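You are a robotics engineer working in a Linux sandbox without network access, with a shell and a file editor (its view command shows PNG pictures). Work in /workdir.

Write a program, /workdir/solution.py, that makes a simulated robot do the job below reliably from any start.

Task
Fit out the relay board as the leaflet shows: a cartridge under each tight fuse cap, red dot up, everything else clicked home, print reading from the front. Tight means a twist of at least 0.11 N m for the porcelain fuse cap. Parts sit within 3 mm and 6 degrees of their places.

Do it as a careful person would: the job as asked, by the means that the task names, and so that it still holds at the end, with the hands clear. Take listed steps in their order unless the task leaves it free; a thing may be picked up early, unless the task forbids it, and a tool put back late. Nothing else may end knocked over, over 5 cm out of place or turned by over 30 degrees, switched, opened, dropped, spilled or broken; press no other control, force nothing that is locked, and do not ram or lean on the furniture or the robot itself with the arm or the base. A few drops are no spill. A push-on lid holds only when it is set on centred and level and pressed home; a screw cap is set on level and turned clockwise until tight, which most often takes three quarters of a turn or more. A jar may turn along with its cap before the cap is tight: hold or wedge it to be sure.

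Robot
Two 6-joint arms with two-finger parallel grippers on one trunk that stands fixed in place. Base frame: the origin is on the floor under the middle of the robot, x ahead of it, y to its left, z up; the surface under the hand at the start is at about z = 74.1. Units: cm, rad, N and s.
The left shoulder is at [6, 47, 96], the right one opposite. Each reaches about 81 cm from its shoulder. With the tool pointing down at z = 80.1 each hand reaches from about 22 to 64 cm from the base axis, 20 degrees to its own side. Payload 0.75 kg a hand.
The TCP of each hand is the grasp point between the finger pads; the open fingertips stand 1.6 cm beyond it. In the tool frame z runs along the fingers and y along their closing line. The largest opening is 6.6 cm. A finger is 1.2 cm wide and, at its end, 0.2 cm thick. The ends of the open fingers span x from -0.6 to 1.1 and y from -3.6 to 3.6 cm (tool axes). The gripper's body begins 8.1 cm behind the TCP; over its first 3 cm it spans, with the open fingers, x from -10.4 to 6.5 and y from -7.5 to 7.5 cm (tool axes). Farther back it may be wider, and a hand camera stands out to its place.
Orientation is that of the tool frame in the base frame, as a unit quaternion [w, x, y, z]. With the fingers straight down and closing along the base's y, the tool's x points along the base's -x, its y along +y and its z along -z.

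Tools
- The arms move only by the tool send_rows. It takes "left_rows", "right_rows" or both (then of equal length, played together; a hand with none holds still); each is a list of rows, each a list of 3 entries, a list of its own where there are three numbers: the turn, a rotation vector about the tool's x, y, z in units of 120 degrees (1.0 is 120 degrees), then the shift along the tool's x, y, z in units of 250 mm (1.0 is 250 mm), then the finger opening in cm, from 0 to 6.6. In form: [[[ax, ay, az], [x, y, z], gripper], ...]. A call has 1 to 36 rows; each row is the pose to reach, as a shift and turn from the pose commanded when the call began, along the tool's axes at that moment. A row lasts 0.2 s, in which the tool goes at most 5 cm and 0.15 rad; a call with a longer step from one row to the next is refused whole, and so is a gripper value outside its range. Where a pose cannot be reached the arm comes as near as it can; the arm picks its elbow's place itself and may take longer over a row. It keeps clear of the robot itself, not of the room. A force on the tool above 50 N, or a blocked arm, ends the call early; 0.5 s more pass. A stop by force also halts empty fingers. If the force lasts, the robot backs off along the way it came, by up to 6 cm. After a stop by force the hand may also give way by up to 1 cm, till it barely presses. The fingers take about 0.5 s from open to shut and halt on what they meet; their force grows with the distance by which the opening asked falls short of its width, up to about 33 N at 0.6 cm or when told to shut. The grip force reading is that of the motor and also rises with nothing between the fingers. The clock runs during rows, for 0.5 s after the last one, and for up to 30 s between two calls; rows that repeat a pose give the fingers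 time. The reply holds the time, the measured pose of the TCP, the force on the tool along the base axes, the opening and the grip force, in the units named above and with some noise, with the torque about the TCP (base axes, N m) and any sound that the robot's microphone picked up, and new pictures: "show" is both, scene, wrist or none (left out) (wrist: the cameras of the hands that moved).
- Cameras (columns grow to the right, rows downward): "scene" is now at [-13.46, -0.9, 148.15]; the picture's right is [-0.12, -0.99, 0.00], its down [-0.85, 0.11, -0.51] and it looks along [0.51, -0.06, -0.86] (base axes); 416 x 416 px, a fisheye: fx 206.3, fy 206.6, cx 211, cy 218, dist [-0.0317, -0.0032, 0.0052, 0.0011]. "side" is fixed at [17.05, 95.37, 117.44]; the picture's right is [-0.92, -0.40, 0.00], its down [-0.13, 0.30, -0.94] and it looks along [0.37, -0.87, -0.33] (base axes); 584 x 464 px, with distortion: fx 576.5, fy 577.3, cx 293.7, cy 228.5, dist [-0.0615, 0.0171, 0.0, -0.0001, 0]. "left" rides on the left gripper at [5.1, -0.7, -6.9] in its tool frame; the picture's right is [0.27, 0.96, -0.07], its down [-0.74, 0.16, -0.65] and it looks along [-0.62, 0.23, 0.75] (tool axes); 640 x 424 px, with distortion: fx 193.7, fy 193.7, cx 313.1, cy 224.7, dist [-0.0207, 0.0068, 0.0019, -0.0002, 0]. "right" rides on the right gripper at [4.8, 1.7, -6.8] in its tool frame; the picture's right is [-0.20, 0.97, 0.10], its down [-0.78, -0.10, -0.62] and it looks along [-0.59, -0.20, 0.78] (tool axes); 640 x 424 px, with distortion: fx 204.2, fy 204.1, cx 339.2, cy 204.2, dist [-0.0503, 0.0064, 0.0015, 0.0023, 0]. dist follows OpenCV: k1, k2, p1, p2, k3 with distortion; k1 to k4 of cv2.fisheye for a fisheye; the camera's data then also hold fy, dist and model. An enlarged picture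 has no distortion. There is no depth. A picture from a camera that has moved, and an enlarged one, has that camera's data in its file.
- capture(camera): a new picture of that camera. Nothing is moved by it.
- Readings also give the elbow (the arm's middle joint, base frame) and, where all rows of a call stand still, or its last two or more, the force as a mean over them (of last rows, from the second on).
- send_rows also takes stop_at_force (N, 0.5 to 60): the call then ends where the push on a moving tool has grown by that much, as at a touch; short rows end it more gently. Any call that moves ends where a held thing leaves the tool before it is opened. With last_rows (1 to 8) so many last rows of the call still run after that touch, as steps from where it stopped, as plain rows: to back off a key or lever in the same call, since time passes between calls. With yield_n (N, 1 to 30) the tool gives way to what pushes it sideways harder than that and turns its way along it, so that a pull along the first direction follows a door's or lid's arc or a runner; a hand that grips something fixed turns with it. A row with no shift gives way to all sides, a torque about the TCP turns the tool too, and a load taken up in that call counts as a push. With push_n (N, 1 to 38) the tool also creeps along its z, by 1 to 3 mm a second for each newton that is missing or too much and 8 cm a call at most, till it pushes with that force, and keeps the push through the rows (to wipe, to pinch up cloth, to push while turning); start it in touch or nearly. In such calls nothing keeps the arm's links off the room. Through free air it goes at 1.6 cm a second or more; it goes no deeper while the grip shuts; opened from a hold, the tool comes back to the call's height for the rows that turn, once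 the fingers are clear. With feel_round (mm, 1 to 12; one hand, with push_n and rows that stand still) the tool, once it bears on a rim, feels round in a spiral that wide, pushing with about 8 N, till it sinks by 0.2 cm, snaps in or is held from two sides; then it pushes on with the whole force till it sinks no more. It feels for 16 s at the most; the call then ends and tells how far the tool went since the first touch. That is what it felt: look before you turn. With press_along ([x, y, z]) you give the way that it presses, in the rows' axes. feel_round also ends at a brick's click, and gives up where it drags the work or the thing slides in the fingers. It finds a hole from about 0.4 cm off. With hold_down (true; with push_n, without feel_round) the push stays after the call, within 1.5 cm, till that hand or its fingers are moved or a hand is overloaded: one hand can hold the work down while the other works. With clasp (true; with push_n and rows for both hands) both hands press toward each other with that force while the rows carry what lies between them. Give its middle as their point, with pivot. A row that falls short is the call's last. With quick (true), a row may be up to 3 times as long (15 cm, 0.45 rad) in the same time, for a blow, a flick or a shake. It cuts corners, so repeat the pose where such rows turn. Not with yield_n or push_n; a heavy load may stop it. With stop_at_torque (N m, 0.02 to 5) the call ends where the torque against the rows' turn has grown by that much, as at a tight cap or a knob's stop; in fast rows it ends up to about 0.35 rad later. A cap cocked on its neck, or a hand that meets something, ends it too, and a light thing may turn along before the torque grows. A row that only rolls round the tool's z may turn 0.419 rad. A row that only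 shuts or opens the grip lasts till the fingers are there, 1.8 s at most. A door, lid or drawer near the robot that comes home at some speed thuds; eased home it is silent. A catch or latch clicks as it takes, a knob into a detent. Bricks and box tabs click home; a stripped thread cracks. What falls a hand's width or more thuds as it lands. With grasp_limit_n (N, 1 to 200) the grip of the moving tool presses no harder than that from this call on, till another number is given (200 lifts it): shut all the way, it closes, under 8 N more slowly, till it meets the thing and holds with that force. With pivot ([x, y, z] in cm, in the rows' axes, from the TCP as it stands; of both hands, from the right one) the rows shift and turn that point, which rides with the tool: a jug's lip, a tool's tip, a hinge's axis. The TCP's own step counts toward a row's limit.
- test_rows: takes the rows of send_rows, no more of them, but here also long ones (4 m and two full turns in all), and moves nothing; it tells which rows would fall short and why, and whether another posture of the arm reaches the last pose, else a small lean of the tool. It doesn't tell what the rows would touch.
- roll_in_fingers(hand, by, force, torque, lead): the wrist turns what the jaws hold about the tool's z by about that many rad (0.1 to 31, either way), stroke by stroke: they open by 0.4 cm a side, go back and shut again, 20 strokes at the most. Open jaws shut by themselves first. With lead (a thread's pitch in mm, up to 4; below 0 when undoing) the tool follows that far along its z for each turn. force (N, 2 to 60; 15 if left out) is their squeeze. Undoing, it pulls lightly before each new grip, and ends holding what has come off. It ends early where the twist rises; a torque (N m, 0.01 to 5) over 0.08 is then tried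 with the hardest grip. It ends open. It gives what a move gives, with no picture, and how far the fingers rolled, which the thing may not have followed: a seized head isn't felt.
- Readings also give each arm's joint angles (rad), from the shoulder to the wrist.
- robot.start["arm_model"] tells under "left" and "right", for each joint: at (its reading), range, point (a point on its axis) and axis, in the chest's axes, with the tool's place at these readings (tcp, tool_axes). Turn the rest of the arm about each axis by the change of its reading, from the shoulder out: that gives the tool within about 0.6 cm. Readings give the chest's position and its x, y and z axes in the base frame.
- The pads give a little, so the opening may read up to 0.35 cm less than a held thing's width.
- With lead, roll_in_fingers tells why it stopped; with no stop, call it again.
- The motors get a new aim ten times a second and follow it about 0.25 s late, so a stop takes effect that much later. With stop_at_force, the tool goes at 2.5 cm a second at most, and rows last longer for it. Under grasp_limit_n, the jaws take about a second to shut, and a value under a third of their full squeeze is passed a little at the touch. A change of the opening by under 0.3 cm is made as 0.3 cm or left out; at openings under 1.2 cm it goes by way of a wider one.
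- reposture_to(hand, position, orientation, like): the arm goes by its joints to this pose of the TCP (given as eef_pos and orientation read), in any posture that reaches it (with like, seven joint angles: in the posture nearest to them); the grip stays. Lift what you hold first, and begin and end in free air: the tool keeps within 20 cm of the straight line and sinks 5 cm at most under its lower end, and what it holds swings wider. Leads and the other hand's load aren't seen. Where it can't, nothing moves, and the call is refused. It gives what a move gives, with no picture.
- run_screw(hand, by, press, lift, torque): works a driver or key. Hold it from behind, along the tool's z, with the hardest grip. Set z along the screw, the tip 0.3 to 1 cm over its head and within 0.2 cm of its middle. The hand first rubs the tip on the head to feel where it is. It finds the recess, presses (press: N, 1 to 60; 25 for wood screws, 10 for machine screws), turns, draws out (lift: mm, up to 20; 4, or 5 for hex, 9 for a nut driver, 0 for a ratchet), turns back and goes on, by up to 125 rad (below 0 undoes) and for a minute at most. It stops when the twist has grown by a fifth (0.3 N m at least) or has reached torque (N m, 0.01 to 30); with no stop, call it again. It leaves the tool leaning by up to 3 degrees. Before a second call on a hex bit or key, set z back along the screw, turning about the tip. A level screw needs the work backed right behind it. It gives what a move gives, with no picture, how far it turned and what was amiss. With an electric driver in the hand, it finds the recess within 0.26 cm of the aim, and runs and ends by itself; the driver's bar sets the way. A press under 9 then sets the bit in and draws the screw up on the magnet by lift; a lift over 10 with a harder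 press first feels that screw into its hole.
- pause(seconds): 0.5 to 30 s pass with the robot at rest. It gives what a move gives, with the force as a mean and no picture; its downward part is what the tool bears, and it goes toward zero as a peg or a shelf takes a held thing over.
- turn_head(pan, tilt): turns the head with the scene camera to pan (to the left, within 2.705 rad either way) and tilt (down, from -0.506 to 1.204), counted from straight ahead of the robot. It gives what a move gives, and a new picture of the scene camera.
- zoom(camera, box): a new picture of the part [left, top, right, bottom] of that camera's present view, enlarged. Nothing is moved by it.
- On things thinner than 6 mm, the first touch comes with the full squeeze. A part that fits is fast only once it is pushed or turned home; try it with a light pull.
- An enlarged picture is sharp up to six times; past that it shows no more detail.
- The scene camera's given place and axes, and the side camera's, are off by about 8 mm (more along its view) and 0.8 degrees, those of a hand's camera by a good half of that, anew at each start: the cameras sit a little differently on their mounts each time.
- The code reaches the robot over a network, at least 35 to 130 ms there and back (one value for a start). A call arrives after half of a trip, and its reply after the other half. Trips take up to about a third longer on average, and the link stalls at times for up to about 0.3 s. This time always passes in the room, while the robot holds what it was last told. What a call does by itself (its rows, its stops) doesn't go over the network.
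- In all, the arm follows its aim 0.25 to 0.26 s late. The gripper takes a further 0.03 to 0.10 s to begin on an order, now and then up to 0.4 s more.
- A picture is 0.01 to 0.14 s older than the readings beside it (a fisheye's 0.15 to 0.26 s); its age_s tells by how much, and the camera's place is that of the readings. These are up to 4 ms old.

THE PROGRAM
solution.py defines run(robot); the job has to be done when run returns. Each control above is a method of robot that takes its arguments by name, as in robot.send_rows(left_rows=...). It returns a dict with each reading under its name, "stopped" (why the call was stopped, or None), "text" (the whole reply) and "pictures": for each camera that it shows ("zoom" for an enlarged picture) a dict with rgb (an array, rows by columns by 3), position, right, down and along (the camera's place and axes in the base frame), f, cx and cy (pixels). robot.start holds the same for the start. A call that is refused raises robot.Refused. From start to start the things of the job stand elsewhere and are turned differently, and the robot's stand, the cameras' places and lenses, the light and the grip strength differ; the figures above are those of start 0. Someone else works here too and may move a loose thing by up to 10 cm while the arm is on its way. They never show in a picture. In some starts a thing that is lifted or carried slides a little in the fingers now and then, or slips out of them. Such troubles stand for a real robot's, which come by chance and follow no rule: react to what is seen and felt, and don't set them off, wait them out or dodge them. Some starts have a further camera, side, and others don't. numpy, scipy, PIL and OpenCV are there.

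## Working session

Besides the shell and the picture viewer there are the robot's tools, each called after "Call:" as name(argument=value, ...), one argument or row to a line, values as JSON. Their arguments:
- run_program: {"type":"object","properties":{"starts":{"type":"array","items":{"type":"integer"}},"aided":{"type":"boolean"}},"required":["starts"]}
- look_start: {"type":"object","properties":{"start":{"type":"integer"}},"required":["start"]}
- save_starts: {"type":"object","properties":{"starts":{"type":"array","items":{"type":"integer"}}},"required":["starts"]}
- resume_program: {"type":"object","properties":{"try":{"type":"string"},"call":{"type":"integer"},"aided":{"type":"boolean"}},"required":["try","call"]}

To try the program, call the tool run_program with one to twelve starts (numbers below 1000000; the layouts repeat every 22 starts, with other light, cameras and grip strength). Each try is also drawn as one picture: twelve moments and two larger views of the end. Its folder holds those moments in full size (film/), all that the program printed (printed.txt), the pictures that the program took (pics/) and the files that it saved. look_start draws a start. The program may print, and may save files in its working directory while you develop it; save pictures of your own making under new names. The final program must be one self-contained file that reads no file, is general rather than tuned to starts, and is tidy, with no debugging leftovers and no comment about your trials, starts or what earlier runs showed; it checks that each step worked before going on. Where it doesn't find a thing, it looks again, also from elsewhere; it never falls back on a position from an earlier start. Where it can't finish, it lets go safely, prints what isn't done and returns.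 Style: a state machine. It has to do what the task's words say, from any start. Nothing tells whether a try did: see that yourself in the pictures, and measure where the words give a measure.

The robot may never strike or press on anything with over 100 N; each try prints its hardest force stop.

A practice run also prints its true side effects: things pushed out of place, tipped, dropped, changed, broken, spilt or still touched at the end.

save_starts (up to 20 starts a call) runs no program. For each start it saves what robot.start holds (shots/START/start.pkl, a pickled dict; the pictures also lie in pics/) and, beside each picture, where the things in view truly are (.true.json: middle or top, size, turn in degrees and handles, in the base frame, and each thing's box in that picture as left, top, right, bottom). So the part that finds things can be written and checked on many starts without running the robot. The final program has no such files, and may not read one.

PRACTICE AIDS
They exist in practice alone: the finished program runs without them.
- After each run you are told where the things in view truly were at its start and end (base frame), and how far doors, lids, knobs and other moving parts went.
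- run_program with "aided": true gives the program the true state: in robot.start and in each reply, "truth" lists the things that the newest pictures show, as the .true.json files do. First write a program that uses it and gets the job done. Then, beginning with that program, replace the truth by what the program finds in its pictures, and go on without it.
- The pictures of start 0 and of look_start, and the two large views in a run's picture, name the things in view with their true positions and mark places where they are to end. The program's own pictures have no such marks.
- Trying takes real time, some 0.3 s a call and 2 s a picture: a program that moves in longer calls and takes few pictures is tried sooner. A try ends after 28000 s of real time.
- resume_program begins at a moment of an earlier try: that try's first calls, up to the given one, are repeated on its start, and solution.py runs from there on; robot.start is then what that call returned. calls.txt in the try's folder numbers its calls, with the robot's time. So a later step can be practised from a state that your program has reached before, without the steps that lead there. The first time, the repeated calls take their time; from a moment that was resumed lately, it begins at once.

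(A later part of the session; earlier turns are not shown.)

Call:
run_program(
  starts=[93,94,95,96,97,98,99,100,101,102],
)

```text
start 93: the program ran to its end; ended at 1920 s after 916 calls; force stops 0; side effects: none; picture: runs/050_start93/film.png
truly, at the start (base frame, cm): fuse cartridge middle [56.5, 27.6, 75.8], turned -105.0 degrees; fuse cartridge middle [48.4, 31.1, 75.8], turned -102.0 degrees; fuse cartridge middle [53.3, 31.8, 75.8], turned -99.0 degrees; porcelain fuse cap middle [64.0, 26.9, 75.3], turned -69.0 degrees; porcelain fuse cap middle [61.6, 32.2, 75.3], turned -57.0 degrees; porcelain fuse cap middle [63.8, 41.9, 75.3], turned -43.0 degrees; blue plug-in relay middle [33.6, 26.5, 75.3], turned -108.0 degrees; orange plug-in relay middle [33.1, 19.4, 75.3], turned -56.0 degrees; orange plug-in relay middle [43.5, 25.8, 75.3], turned -117.0 degrees; blue plug-in relay middle [42.6, 31.2, 75.3], turned -54.0 degrees; plug-in timer middle [28.5, -2.6, 76.7], turned -79.0 degrees; plug-in timer middle [41.2, -17.7, 76.7], turned -109.0 degrees; auxiliary contact block middle [49.7, -19.6, 75.1], turned -74.0 degrees; green terminal block middle [36.5, 40.7, 74.8], turned -89.0 degrees; orange terminal block middle [57.1, 42.2, 74.8], turned -131.0 degrees; duct cover middle [58.1, -21.0, 73.9], turned -109.0 degrees
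truly, at the end (base frame, cm): fuse cartridge middle [58.7, 7.0, 77.9], turned 178.0 degrees; fuse cartridge middle [58.7, 13.1, 77.9], turned -147.0 degrees; fuse cartridge middle [58.6, 19.3, 77.9], turned -144.0 degrees; porcelain fuse cap middle [58.7, 13.1, 78.9], turned 17.0 degrees; porcelain fuse cap middle [58.6, 19.3, 78.9], turned -25.0 degrees; porcelain fuse cap middle [58.8, 6.9, 78.9], turned -54.0 degrees; blue plug-in relay middle [49.9, 19.2, 77.6], turned -89.0 degrees; orange plug-in relay middle [50.0, 8.1, 77.6], turned -89.0 degrees; orange plug-in relay middle [49.9, 13.6, 77.6], turned -89.0 degrees; blue plug-in relay middle [50.1, 2.6, 77.6], turned -89.0 degrees; plug-in timer middle [50.2, -7.0, 79.0], turned -90.0 degrees; plug-in timer middle [59.0, -6.9, 79.0], turned -89.0 degrees; auxiliary contact block middle [58.9, 0.3, 82.7], turned -90.0 degrees; green terminal block middle [39.6, 13.9, 76.4], turned -89.0 degrees; orange terminal block middle [39.8, -1.5, 76.4], turned -89.0 degrees; duct cover middle [43.7, 13.4, 77.1], turned 91.0 degrees
Setback: stopped in row 8 (left hand): the held thing left the tool; the commanded pose is now the measured one
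The relay board is fitted out.

start 94: the program ran to its end; ended at 1722 s after 1025 calls; force stops 0; side effects: none; picture: runs/050_start94/film.png
truly, at the start (base frame, cm): fuse cartridge middle [45.0, 27.2, 76.6], turned -82.0 degrees; fuse cartridge middle [55.7, 27.1, 76.6], turned -78.0 degrees; fuse cartridge middle [51.5, 46.5, 76.6], turned -54.0 degrees; porcelain fuse cap middle [68.5, 25.9, 76.1], turned -89.0 degrees; porcelain fuse cap middle [59.8, 34.5, 76.1], turned -69.0 degrees; porcelain fuse cap middle [70.8, 35.1, 76.1], turned -15.0 degrees; blue plug-in relay middle [30.1, 21.8, 76.1], turned -117.0 degrees; orange plug-in relay middle [39.2, 31.0, 76.1], turned -78.0 degrees; orange plug-in relay middle [51.0, 27.6, 76.1], turned -79.0 degrees; blue plug-in relay middle [51.5, 36.8, 76.1], turned -71.0 degrees; plug-in timer middle [32.2, -6.9, 77.5], turned -61.0 degrees; plug-in timer middle [36.0, -26.7, 77.5], turned -76.0 degrees; auxiliary contact block middle [46.2, -20.3, 75.9], turned -123.0 degrees; green terminal block middle [34.6, 32.9, 75.5], turned -94.0 degrees; orange terminal block middle [41.6, 39.5, 75.5], turned -120.0 degrees; duct cover middle [57.8, -17.5, 74.6], turned -71.0 degrees
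truly, at the end (base frame, cm): fuse cartridge middle [60.8, 9.6, 78.7], turned 179.0 degrees; fuse cartridge middle [60.1, 22.2, 78.7], turned -104.0 degrees; fuse cartridge middle [60.5, 15.9, 78.7], turned -125.0 degrees; porcelain fuse cap middle [60.0, 22.2, 79.8], turned -168.0 degrees; porcelain fuse cap middle [60.8, 9.6, 79.8], turned -105.0 degrees; porcelain fuse cap middle [60.4, 15.9, 79.8], turned -112.0 degrees; blue plug-in relay middle [52.2, 4.7, 78.4], turned -86.0 degrees; orange plug-in relay middle [51.4, 16.0, 78.4], turned -86.0 degrees; orange plug-in relay middle [51.8, 10.3, 78.4], turned -86.0 degrees; blue plug-in relay middle [51.1, 21.7, 78.4], turned -86.0 degrees; plug-in timer middle [61.7, -4.6, 79.8], turned -87.0 degrees; plug-in timer middle [52.8, -5.2, 79.8], turned -86.0 degrees; auxiliary contact block middle [61.3, 2.8, 83.7], turned -86.0 degrees; green terminal block middle [40.8, 15.7, 77.3], turned -86.0 degrees; orange terminal block middle [41.8, -0.1, 77.3], turned -86.0 degrees; duct cover middle [45.0, 15.5, 77.9], turned 94.0 degrees
Setback: the hand does not get to its place
The relay board is fitted out.

start 95: the program ran to its end; ended at 2074 s after 1204 calls; force stops 2, the hardest at 62 N; side effects: none; picture: runs/050_start95/film.png
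truly, at the start (base frame, cm): fuse cartridge middle [54.5, 25.3, 75.8], turned -106.0 degrees; fuse cartridge middle [55.3, 30.7, 75.8], turned -114.0 degrees; fuse cartridge middle [46.9, 32.3, 75.8], turned -96.0 degrees; porcelain fuse cap middle [63.4, 23.5, 75.4], turned -91.0 degrees; porcelain fuse cap middle [63.1, 31.2, 75.4], turned -78.0 degrees; porcelain fuse cap middle [64.5, 41.2, 75.4], turned -36.0 degrees; blue plug-in relay middle [31.3, 20.2, 75.4], turned -76.0 degrees; orange plug-in relay middle [32.5, 30.3, 75.4], turned -95.0 degrees; orange plug-in relay middle [40.3, 24.0, 75.4], turned -76.0 degrees; blue plug-in relay middle [47.4, 26.0, 75.4], turned -120.0 degrees; plug-in timer middle [31.4, -15.9, 76.7], turned -70.0 degrees; plug-in timer middle [38.9, -31.9, 76.7], turned -72.0 degrees; auxiliary contact block middle [47.4, -19.7, 75.1], turned -107.0 degrees; green terminal block middle [43.7, 41.5, 74.8], turned -50.0 degrees; orange terminal block middle [54.3, 36.4, 74.8], turned -119.0 degrees; duct cover middle [58.4, -27.4, 73.9], turned -67.0 degrees
truly, at the end (base frame, cm): fuse cartridge middle [60.1, 16.8, 77.9], turned -132.0 degrees; fuse cartridge middle [60.0, 4.3, 78.0], turned 143.0 degrees; fuse cartridge middle [60.0, 10.6, 77.9], turned -157.0 degrees; porcelain fuse cap middle [60.0, 10.6, 79.0], turned 149.0 degrees; porcelain fuse cap middle [60.0, 4.3, 79.0], turned 55.0 degrees; porcelain fuse cap middle [60.0, 16.8, 79.0], turned 144.0 degrees; blue plug-in relay middle [51.2, 16.9, 77.7], turned -90.0 degrees; orange plug-in relay middle [51.1, 5.7, 77.7], turned -90.0 degrees; orange plug-in relay middle [51.2, 11.3, 77.7], turned -90.0 degrees; blue plug-in relay middle [51.1, 0.1, 77.7],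 turned -90.0 degrees; plug-in timer middle [51.0, -9.7, 79.0], turned -91.0 degrees; plug-in timer middle [59.9, -9.7, 79.0], turned -91.0 degrees; auxiliary contact block middle [59.9, -2.4, 82.8], turned -90.0 degrees; green terminal block middle [40.7, 11.7, 76.5], turned -90.0 degrees; orange terminal block middle [40.6, -3.9, 76.5], turned -90.0 degrees; duct cover middle [44.8, 11.2, 77.1], turned -90.0 degrees
Setback: stopped in row 4 (left hand): the force on the tool passed its limit at 62 N (the readings are from after the stop); the commanded pose is now the measured one
Setback: stopped in row 6 (left hand): the force on the tool passed its limit at 54 N (the readings are from after the stop); the commanded pose is now the measured one
The relay board is fitted out.

start 96: the program ran to its end; ended at 2880 s after 1393 calls; force stops 0; side effects: none; picture: runs/050_start96/film.png
truly, at the start (base frame, cm): fuse cartridge middle [50.9, 19.2, 76.1], turned -60.0 degrees; fuse cartridge middle [56.2, 19.3, 76.1], turned -103.0 degrees; fuse cartridge middle [45.1, 38.7, 76.1], turned -123.0 degrees; porcelain fuse cap middle [63.4, 19.8, 75.6], turned -83.0 degrees; porcelain fuse cap middle [62.1, 26.0, 75.6], turned -78.0 degrees; porcelain fuse cap middle [68.5, 36.4, 75.6], turned -33.0 degrees; blue plug-in relay middle [56.2, 41.4, 75.6], turned 168.0 degrees; orange plug-in relay middle [48.8, 29.7, 75.6], turned -85.0 degrees; orange plug-in relay middle [48.2, -27.6, 75.6], turned 69.0 degrees; blue plug-in relay middle [34.1, 21.1, 75.6], turned -107.0 degrees; plug-in timer middle [32.8, -8.0, 76.9], turned -84.0 degrees; plug-in timer middle [37.8, 27.2, 76.9], turned -2.0 degrees; auxiliary contact block middle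 [47.6, -17.7, 75.4], turned -98.0 degrees; green terminal block middle [46.5, 24.9, 75.1], turned 22.0 degrees; orange terminal block middle [32.2, 16.4, 75.1], turned 12.0 degrees; duct cover middle [56.9, -32.8, 74.2], turned -91.0 degrees
truly, at the end (base frame, cm): fuse cartridge middle [60.0, 8.0, 78.1], turned -154.0 degrees; fuse cartridge middle [60.4, 13.9, 78.1], turned -139.0 degrees; fuse cartridge middle [59.6, 2.0, 78.1], turned 150.0 degrees; porcelain fuse cap middle [60.0, 8.0, 79.1], turned -4.0 degrees; porcelain fuse cap middle [59.6, 2.0, 79.1], turned -90.0 degrees; porcelain fuse cap middle [60.3, 13.9, 79.1], turned -39.0 degrees; blue plug-in relay middle [51.0, -1.7, 77.8], turned -93.0 degrees; orange plug-in relay middle [51.6, 9.1, 77.8], turned -93.0 degrees; orange plug-in relay middle [51.3, 3.7, 77.8], turned -94.0 degrees; blue plug-in relay middle [51.9, 14.4, 77.8], turned -93.0 degrees; plug-in timer middle [58.9, -11.3, 79.1], turned -93.0 degrees; plug-in timer middle [50.4, -10.9, 79.1], turned -93.0 degrees; auxiliary contact block middle [59.3, -4.4, 82.7], turned -93.0 degrees; green terminal block middle [41.6, 10.0, 76.7], turned -94.0 degrees; orange terminal block middle [40.8, -4.8, 76.7], turned -94.0 degrees; duct cover middle [45.5, 9.3, 77.3], turned -93.0 degrees
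Setback: the hand does not get to its place
Setback: stopped in row 10 (right hand): the held thing left the tool; the commanded pose is now the measured one
Setback: the timer is not in the fingers
Setback: stopped in row 16 (left hand): the held thing left the tool; the commanded pose is now the measured one
Setback: stopped in row 4 (right hand): the held thing left the tool; the commanded pose is now the measured one
The relay board is fitted out.

start 97: the program ran to its end; ended at 1554 s after 938 calls; force stops 0; side effects: none; picture: runs/050_start97/film.png
truly, at the start (base frame, cm): fuse cartridge middle [44.7, 32.1, 77.0], turned -86.0 degrees; fuse cartridge middle [54.3, 32.5, 77.0], turned -71.0 degrees; fuse cartridge middle [50.9, 46.1, 77.0], turned -107.0 degrees; porcelain fuse cap middle [60.8, 33.5, 76.5], turned -116.0 degrees; porcelain fuse cap middle [67.8, 38.2, 76.5], turned -10.0 degrees; porcelain fuse cap middle [61.8, 48.1, 76.5], turned -15.0 degrees; blue plug-in relay middle [37.9, 28.4, 76.5], turned -127.0 degrees; orange plug-in relay middle [37.2, 37.3, 76.5], turned -111.0 degrees; orange plug-in relay middle [49.0, 29.9, 76.5], turned -110.0 degrees; blue plug-in relay middle [42.1, 37.5, 76.5], turned -107.0 degrees; plug-in timer middle [31.1, -0.6, 77.8], turned -78.0 degrees; plug-in timer middle [46.7, -22.7, 77.8], turned -99.0 degrees; auxiliary contact block middle [50.4, -9.9, 76.2], turned -100.0 degrees; green terminal block middle [45.5, 43.6, 75.9], turned -109.0 degrees; orange terminal block middle [29.9, 30.5, 75.9], turned -103.0 degrees; duct cover middle [61.7, -17.2, 75.0], turned -60.0 degrees
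truly, at the end (base frame, cm): fuse cartridge middle [60.2, 12.3, 79.0], turned -155.0 degrees; fuse cartridge middle [58.8, 24.7, 79.0], turned -96.0 degrees; fuse cartridge middle [59.5, 18.4, 79.1], turned -130.0 degrees; porcelain fuse cap middle [59.5, 18.5, 80.1], turned 85.0 degrees; porcelain fuse cap middle [60.1, 12.3, 80.1], turned -136.0 degrees; porcelain fuse cap middle [58.8, 24.7, 80.1], turned -159.0 degrees; blue plug-in relay middle [50.0, 23.8, 78.8], turned -84.0 degrees; orange plug-in relay middle [50.6, 18.2, 78.8], turned -84.0 degrees; orange plug-in relay middle [51.2, 12.6, 78.8], turned -84.0 degrees; blue plug-in relay middle [51.8, 7.1, 78.8], turned -84.0 degrees; plug-in timer middle [52.9, -2.6, 80.1], turned -84.0 degrees; plug-in timer middle [61.6, -1.6, 80.1], turned -83.0 degrees; auxiliary contact block middle [60.9, 5.6, 83.9], turned -83.0 degrees; green terminal block middle [40.2, 17.4, 77.6], turned -84.0 degrees; orange terminal block middle [41.8, 2.0, 77.6], turned -84.0 degrees; duct cover middle [44.4, 17.4, 78.2], turned -84.0 degrees
The relay board is fitted out.

start 98: the program ran to its end; ended at 1471 s after 922 calls; force stops 0; side effects: none; picture: runs/050_start98/film.png
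truly, at the start (base frame, cm): fuse cartridge middle [45.2, 25.3, 77.1], turned -132.0 degrees; fuse cartridge middle [50.6, 22.0, 77.1], turned -75.0 degrees; fuse cartridge middle [54.4, 27.1, 77.1], turned -60.0 degrees; porcelain fuse cap middle [66.4, 22.1, 76.7], turned -95.0 degrees; porcelain fuse cap middle [64.6, 31.4, 76.7], turned -34.0 degrees; porcelain fuse cap middle [67.1, 39.8, 76.7], turned -19.0 degrees; blue plug-in relay middle [44.8, 19.8, 76.7], turned -111.0 degrees; orange plug-in relay middle [34.0, 11.9, 76.7], turned -28.0 degrees; orange plug-in relay middle [36.4, 26.3, 76.7], turned -61.0 degrees; blue plug-in relay middle [55.7, 22.9, 76.7], turned -66.0 degrees; plug-in timer middle [33.0, -11.4, 77.9], turned -67.0 degrees; plug-in timer middle [32.4, -22.4, 77.9], turned -137.0 degrees; auxiliary contact block middle [42.4, -18.6, 76.5], turned -57.0 degrees; green terminal block middle [49.4, 36.8, 76.2], turned -52.0 degrees; orange terminal block middle [30.1, 34.6, 76.2], turned -106.0 degrees; duct cover middle [58.3, -27.8, 75.4], turned -86.0 degrees
truly, at the end (base frame, cm): fuse cartridge middle [58.4, 15.1, 79.0], turned -161.0 degrees; fuse cartridge middle [58.4, 9.5, 79.0], turned -135.0 degrees; fuse cartridge middle [58.3, 3.9, 79.0], turned -143.0 degrees; porcelain fuse cap middle [58.3, 9.5, 79.9], turned 74.0 degrees; porcelain fuse cap middle [58.3, 4.0, 79.9], turned 100.0 degrees; porcelain fuse cap middle [58.4, 15.1, 79.9], turned 163.0 degrees; blue plug-in relay middle [50.4, 0.2, 78.7], turned -91.0 degrees; orange plug-in relay middle [50.5, 10.2, 78.7], turned -91.0 degrees; orange plug-in relay middle [50.4, 5.2, 78.8], turned -91.0 degrees; blue plug-in relay middle [50.5, 15.2, 78.7], turned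 -91.0 degrees; plug-in timer middle [50.3, -8.4, 79.9], turned -91.0 degrees; plug-in timer middle [58.1, -8.5, 80.0], turned -91.0 degrees; auxiliary contact block middle [58.2, -2.0, 83.3], turned -89.0 degrees; green terminal block middle [41.2, 10.7, 77.7], turned -91.0 degrees; orange terminal block middle [41.0, -3.2, 77.7], turned -91.0 degrees; duct cover middle [44.8, 10.2, 78.2], turned 89.0 degrees
The relay board is fitted out.

start 99: the program ran to its end; ended at 1650 s after 923 calls; force stops 0; side effects: none; picture: runs/050_start99/film.png
truly, at the start (base frame, cm): fuse cartridge middle [53.4, 32.4, 77.3], turned -63.0 degrees; fuse cartridge middle [58.5, 37.8, 77.3], turned -68.0 degrees; fuse cartridge middle [49.0, 44.1, 77.3], turned -110.0 degrees; porcelain fuse cap middle [65.0, 26.9, 76.8], turned -117.0 degrees; porcelain fuse cap middle [64.7, 38.6, 76.8], turned -44.0 degrees; porcelain fuse cap middle [70.6, 44.9, 76.8], turned -54.0 degrees; blue plug-in relay middle [36.2, 25.9, 76.8], turned 39.0 degrees; orange plug-in relay middle [41.3, 31.8, 76.8], turned 133.0 degrees; orange plug-in relay middle [60.7, 30.0, 76.8], turned 12.0 degrees; blue plug-in relay middle [51.1, 38.3, 76.8], turned -93.0 degrees; plug-in timer middle [31.0, -3.6, 78.1], turned -63.0 degrees; plug-in timer middle [38.1, -11.1, 78.1], turned -90.0 degrees; auxiliary contact block middle [46.7, 30.8, 76.6], turned -111.0 degrees; green terminal block middle [49.0, -8.6, 76.3], turned -25.0 degrees; orange terminal block middle [45.2, 40.6, 76.3], turned 66.0 degrees; duct cover middle [45.8, -21.6, 75.4], turned -70.0 degrees
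truly, at the end (base frame, cm): fuse cartridge middle [60.8, 16.2, 79.3], turned -129.0 degrees; fuse cartridge middle [60.3, 10.2, 79.3], turned -133.0 degrees; fuse cartridge middle [61.4, 22.3, 79.3], turned -130.0 degrees; porcelain fuse cap middle [61.4, 22.3, 80.3], turned -140.0 degrees; porcelain fuse cap middle [60.3, 10.2, 80.3], turned -170.0 degrees; porcelain fuse cap middle [60.8, 16.2, 80.3], turned -155.0 degrees; blue plug-in relay middle [52.9, 23.0, 79.0], turned -95.0 degrees; orange plug-in relay middle [52.4, 17.6, 79.0], turned -95.0 degrees; orange plug-in relay middle [51.9, 12.2, 79.0], turned -95.0 degrees; blue plug-in relay middle [51.4, 6.8, 79.1], turned -95.0 degrees; plug-in timer middle [50.6, -2.5, 80.3], turned -95.0 degrees; plug-in timer middle [59.1, -3.3, 80.3], turned -95.0 degrees; auxiliary contact block middle [59.8, 3.7, 84.0], turned -94.0 degrees; green terminal block middle [42.3, 18.9, 77.9], turned -95.0 degrees; orange terminal block middle [41.0, 3.8, 77.9], turned -95.0 degrees; duct cover middle [46.3, 18.0, 78.5], turned -95.0 degrees
Setback: the green terminal block is not between the fingers
The relay board is fitted out.

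start 100: the program ran to its end; ended at 1494 s after 868 calls; force stops 0; side effects: none; picture: runs/050_start100/film.png
truly, at the start (base frame, cm): fuse cartridge middle [45.9, 28.8, 77.1], turned -119.0 degrees; fuse cartridge middle [41.7, 38.1, 77.1], turned -36.0 degrees; fuse cartridge middle [49.4, 46.5, 77.1], turned -137.0 degrees; porcelain fuse cap middle [58.5, 29.7, 76.6], turned -69.0 degrees; porcelain fuse cap middle [67.5, 39.2, 76.6], turned -58.0 degrees; porcelain fuse cap middle [59.2, 36.5, 76.6], turned -12.0 degrees; blue plug-in relay middle [30.3, 24.3, 76.6], turned -71.0 degrees; orange plug-in relay middle [40.7, 27.2, 76.6], turned -101.0 degrees; orange plug-in relay middle [49.4, 32.3, 76.6], turned 84.0 degrees; blue plug-in relay middle [33.8, 42.6, 76.6], turned 31.0 degrees; plug-in timer middle [33.7, -6.0, 77.9], turned -104.0 degrees; plug-in timer middle [43.2, -23.6, 77.9], turned -73.0 degrees; auxiliary contact block middle [42.2, -16.2, 76.4], turned -84.0 degrees; green terminal block middle [37.7, 31.2, 76.1], turned 13.0 degrees; orange terminal block middle [39.0, 48.3, 76.1], turned -83.0 degrees; duct cover middle [57.4, -17.8, 75.2], turned -53.0 degrees
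truly, at the end (base frame, cm): fuse cartridge middle [58.0, 22.3, 79.1], turned -144.0 degrees; fuse cartridge middle [58.9, 10.5, 79.1], turned -120.0 degrees; fuse cartridge middle [58.5, 16.4, 79.1], turned 152.0 degrees; porcelain fuse cap middle [58.9, 10.5, 80.1], turned 142.0 degrees; porcelain fuse cap middle [58.4, 16.4, 80.1], turned 89.0 degrees; porcelain fuse cap middle [58.0, 22.3, 80.1], turned 150.0 degrees; blue plug-in relay middle [49.5, 21.7, 78.8], turned -85.0 degrees; orange plug-in relay middle [50.0, 16.4, 78.8], turned -85.0 degrees; orange plug-in relay middle [50.4, 11.0, 78.8], turned -85.0 degrees; blue plug-in relay middle [50.8, 5.7, 78.9], turned -85.0 degrees; plug-in timer middle [59.9, -2.9, 80.1], turned -85.0 degrees; plug-in timer middle [51.6, -3.6, 80.1], turned -85.0 degrees; auxiliary contact block middle [59.4, 4.0, 83.7], turned -85.0 degrees; green terminal block middle [40.0, 15.9, 77.7], turned -86.0 degrees; orange terminal block middle [41.2, 1.1, 77.7], turned -85.0 degrees; duct cover middle [44.0, 15.7, 78.3], turned 94.0 degrees
The relay board is fitted out.

start 101: the program ran to its end; ended at 1663 s after 975 calls; force stops 0; side effects: none; picture: runs/050_start101/film.png
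truly, at the start (base frame, cm): fuse cartridge middle [51.5, 29.4, 77.3], turned -95.0 degrees; fuse cartridge middle [50.1, 37.1, 77.3], turned -132.0 degrees; fuse cartridge middle [47.1, 46.4, 77.3], turned -72.0 degrees; porcelain fuse cap middle [58.5, 28.2, 76.8], turned -76.0 degrees; porcelain fuse cap middle [58.9, 35.4, 76.8], turned -31.0 degrees; porcelain fuse cap middle [58.4, 41.1, 76.8], turned 15.0 degrees; blue plug-in relay middle [46.1, 28.0, 76.8], turned -83.0 degrees; orange plug-in relay middle [36.3, 26.4, 76.8], turned 122.0 degrees; orange plug-in relay middle [32.6, -5.5, 76.8], turned 115.0 degrees; blue plug-in relay middle [45.6, 33.7, 76.8], turned -70.0 degrees; plug-in timer middle [28.9, 29.8, 78.1], turned -64.0 degrees; plug-in timer middle [41.4, -24.5, 78.1], turned -80.0 degrees; auxiliary contact block middle [46.5, -15.3, 76.6], turned -93.0 degrees; green terminal block middle [31.9, 43.1, 76.3], turned 76.0 degrees; orange terminal block middle [35.6, 33.3, 76.3], turned 85.0 degrees; duct cover middle [58.5, -22.1, 75.4], turned -62.0 degrees
truly, at the end (base frame, cm): fuse cartridge middle [58.3, 9.2, 79.2], turned -150.0 degrees; fuse cartridge middle [57.8, 15.0, 79.2], turned -172.0 degrees; fuse cartridge middle [57.4, 20.8, 79.2], turned -97.0 degrees; porcelain fuse cap middle [57.4, 20.8, 80.2], turned 97.0 degrees; porcelain fuse cap middle [57.8, 15.0, 80.2], turned 112.0 degrees; porcelain fuse cap middle [58.3, 9.2, 80.2], turned -98.0 degrees; blue plug-in relay middle [50.4, 4.4, 79.0], turned -85.0 degrees; orange plug-in relay middle [49.5, 14.9, 79.0], turned -85.0 degrees; orange plug-in relay middle [50.0, 9.7, 79.0], turned -85.0 degrees; blue plug-in relay middle [49.1, 20.2, 79.0], turned -85.0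 degrees; plug-in timer middle [51.1, -4.7, 80.2], turned -86.0 degrees; plug-in timer middle [59.4, -4.0, 80.3], turned -86.0 degrees; auxiliary contact block middle [58.8, 2.8, 83.8], turned -85.0 degrees; green terminal block middle [39.7, 14.5, 77.9], turned -85.0 degrees; orange terminal block middle [40.9, -0.1, 77.9], turned -85.0 degrees; duct cover middle [43.6, 14.3, 78.5], turned 95.0 degrees
Setback: the hand does not get to its place
The relay board is fitted out.

start 102: the program ran to its end; ended at 1456 s after 900 calls; force stops 0; side effects: none; picture: runs/050_start102/film.png
truly, at the start (base frame, cm): fuse cartridge middle [57.3, 25.1, 77.2], turned -82.0 degrees; fuse cartridge middle [55.7, 33.8, 77.2], turned -107.0 degrees; fuse cartridge middle [51.7, 43.4, 77.2], turned -57.0 degrees; porcelain fuse cap middle [62.0, 27.5, 76.7], turned -70.0 degrees; porcelain fuse cap middle [66.3, 34.3, 76.7], turned -74.0 degrees; porcelain fuse cap middle [71.9, 39.0, 76.7], turned 23.0 degrees; blue plug-in relay middle [33.6, 16.1, 76.7], turned -83.0 degrees; orange plug-in relay middle [34.8, 28.7, 76.7], turned -113.0 degrees; orange plug-in relay middle [47.2, 26.0, 76.7], turned -110.0 degrees; blue plug-in relay middle [40.7, 29.7, 76.7], turned -72.0 degrees; plug-in timer middle [32.9, -8.1, 78.0], turned -104.0 degrees; plug-in timer middle [40.3, -14.5, 78.0], turned -105.0 degrees; auxiliary contact block middle [49.2, -13.2, 76.5], turned -104.0 degrees; green terminal block middle [46.9, 34.5, 76.2], turned -46.0 degrees; orange terminal block middle [29.2, 35.4, 76.2], turned -53.0 degrees; duct cover middle [56.6, -19.0, 75.3], turned -103.0 degrees
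truly, at the end (base frame, cm): fuse cartridge middle [58.7, 13.0, 79.2], turned -111.0 degrees; fuse cartridge middle [58.8, 7.0, 79.2], turned -166.0 degrees; fuse cartridge middle [58.7, 19.0, 79.2], turned -87.0 degrees; porcelain fuse cap middle [58.8, 7.0, 80.2], turned -13.0 degrees; porcelain fuse cap middle [58.8, 13.0, 80.2], turned -7.0 degrees; porcelain fuse cap middle [58.7, 19.0, 80.2], turned 103.0 degrees; blue plug-in relay middle [50.3, 2.8, 78.9], turned -90.0 degrees; orange plug-in relay middle [50.3, 8.2, 78.9], turned -90.0 degrees; orange plug-in relay middle [50.3, 13.6, 78.9], turned -90.0 degrees; blue plug-in relay middle [50.2, 19.0, 78.9], turned -90.0 degrees; plug-in timer middle [58.9, -6.5, 80.2], turned -90.0 degrees; plug-in timer middle [50.4, -6.5, 80.2], turned -90.0 degrees; auxiliary contact block middle [58.8, 0.5, 83.9], turned -89.0 degrees; green terminal block middle [40.2, 13.9, 77.8], turned -90.0 degrees; orange terminal block middle [40.2, -1.0, 77.8], turned -90.0 degrees; duct cover middle [44.2, 13.5, 78.4], turned 90.0 degrees
The relay board is fitted out.
```

```bash
cd /workdir && python tmp/q2.py 050 && cmp solution.py tmp/final_048.py && cmp solution.py runs/050_start102/solution.py && echo clean-final && grep -nE "open\(|pickle|imread|imwrite|truth|np\.load" solution.py; sed -n 1,32p solution.py
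```

```text
clean-final
"""Fits out the relay board, part by part in the leaflet's order.

The board and the parts are found by matching drawings of their shapes to the cameras' pictures. The board also serves
to calibrate both arms. `Job` is the state machine:

    wake > find_board > calibrate > survey > choose > inspect > take > carry > align > insert > fasten
         > press or screw > release > verify > choose ... > finish > report

A part that cannot go straight to its seat is dragged nearer, stood up, or set down to be taken anew. One that is lost
is searched for.
"""
import collections
import dataclasses
import functools
import itertools
import operator

import cv2
import numpy as np
from scipy import fft
from scipy.optimize import least_squares
from scipy.spatial.transform import Rotation

cv2.setNumThreads(1)


# --------------------------------------------------------------------------- geometry
# Poses are 4 x 4 matrices, lengths are in cm and angles in rad.

DEG = np.pi / 180
inv = np.linalg.inv
norm = np.linalg.norm
```

View /workdir/tmp/m.png

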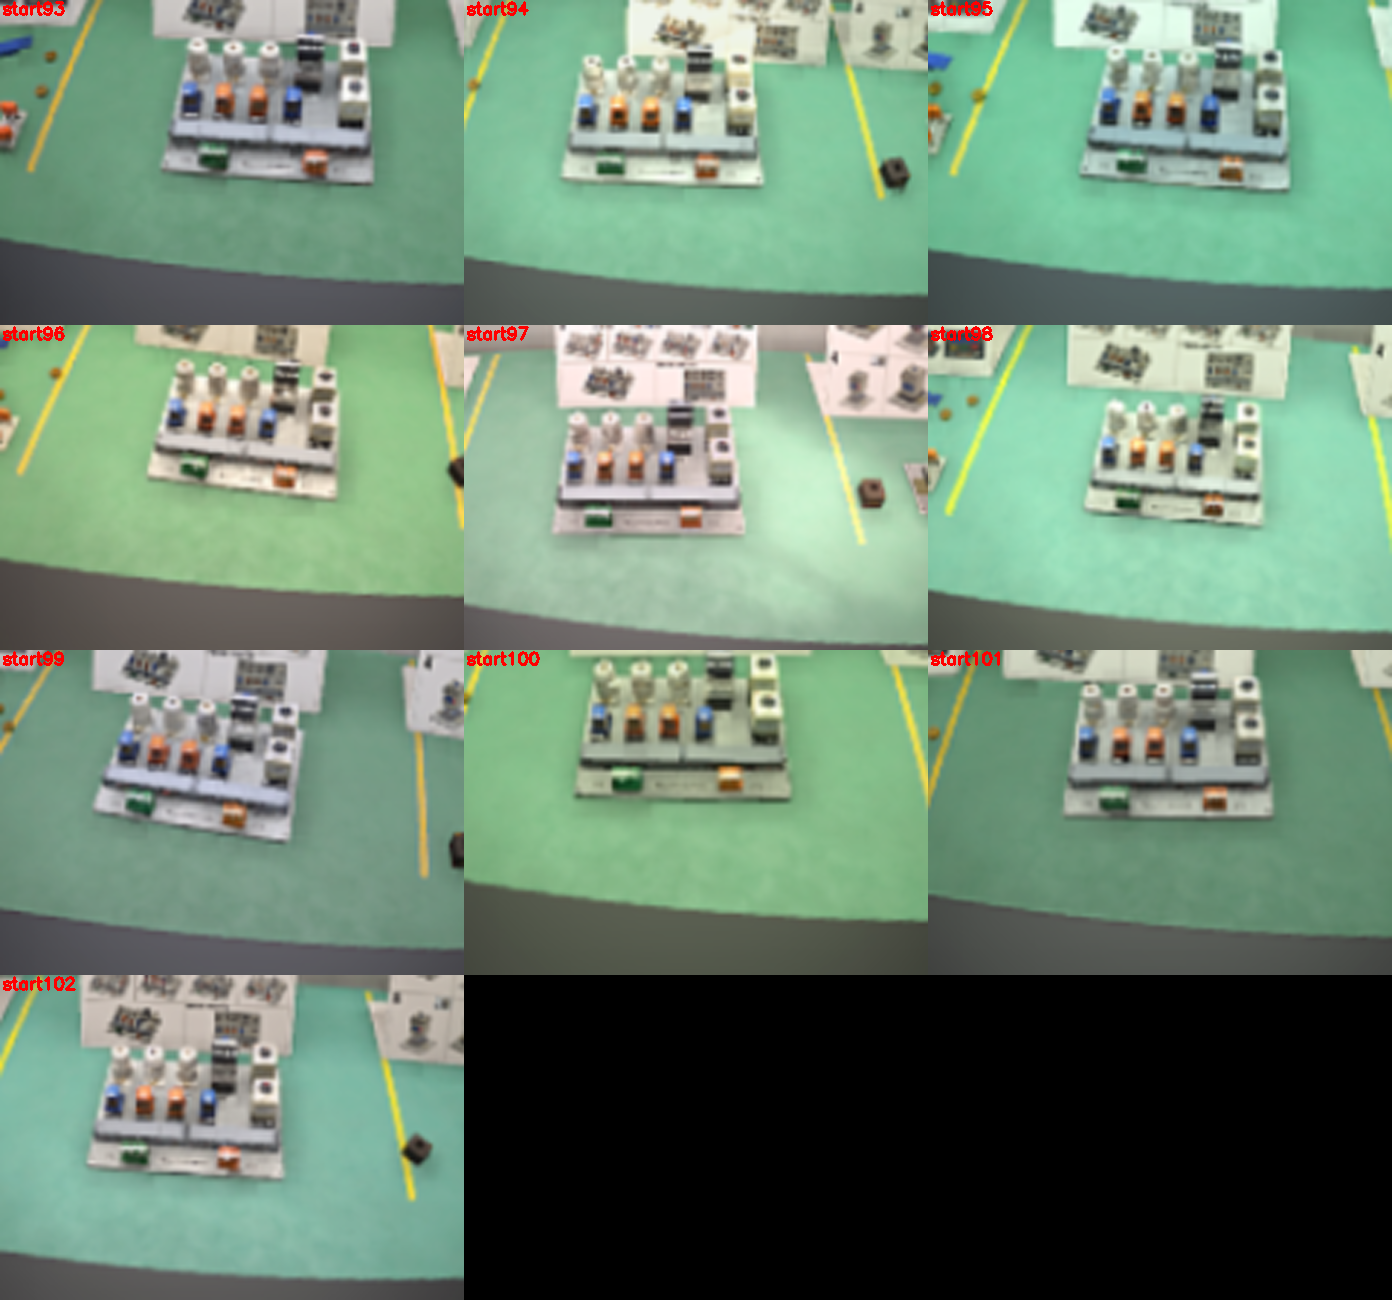

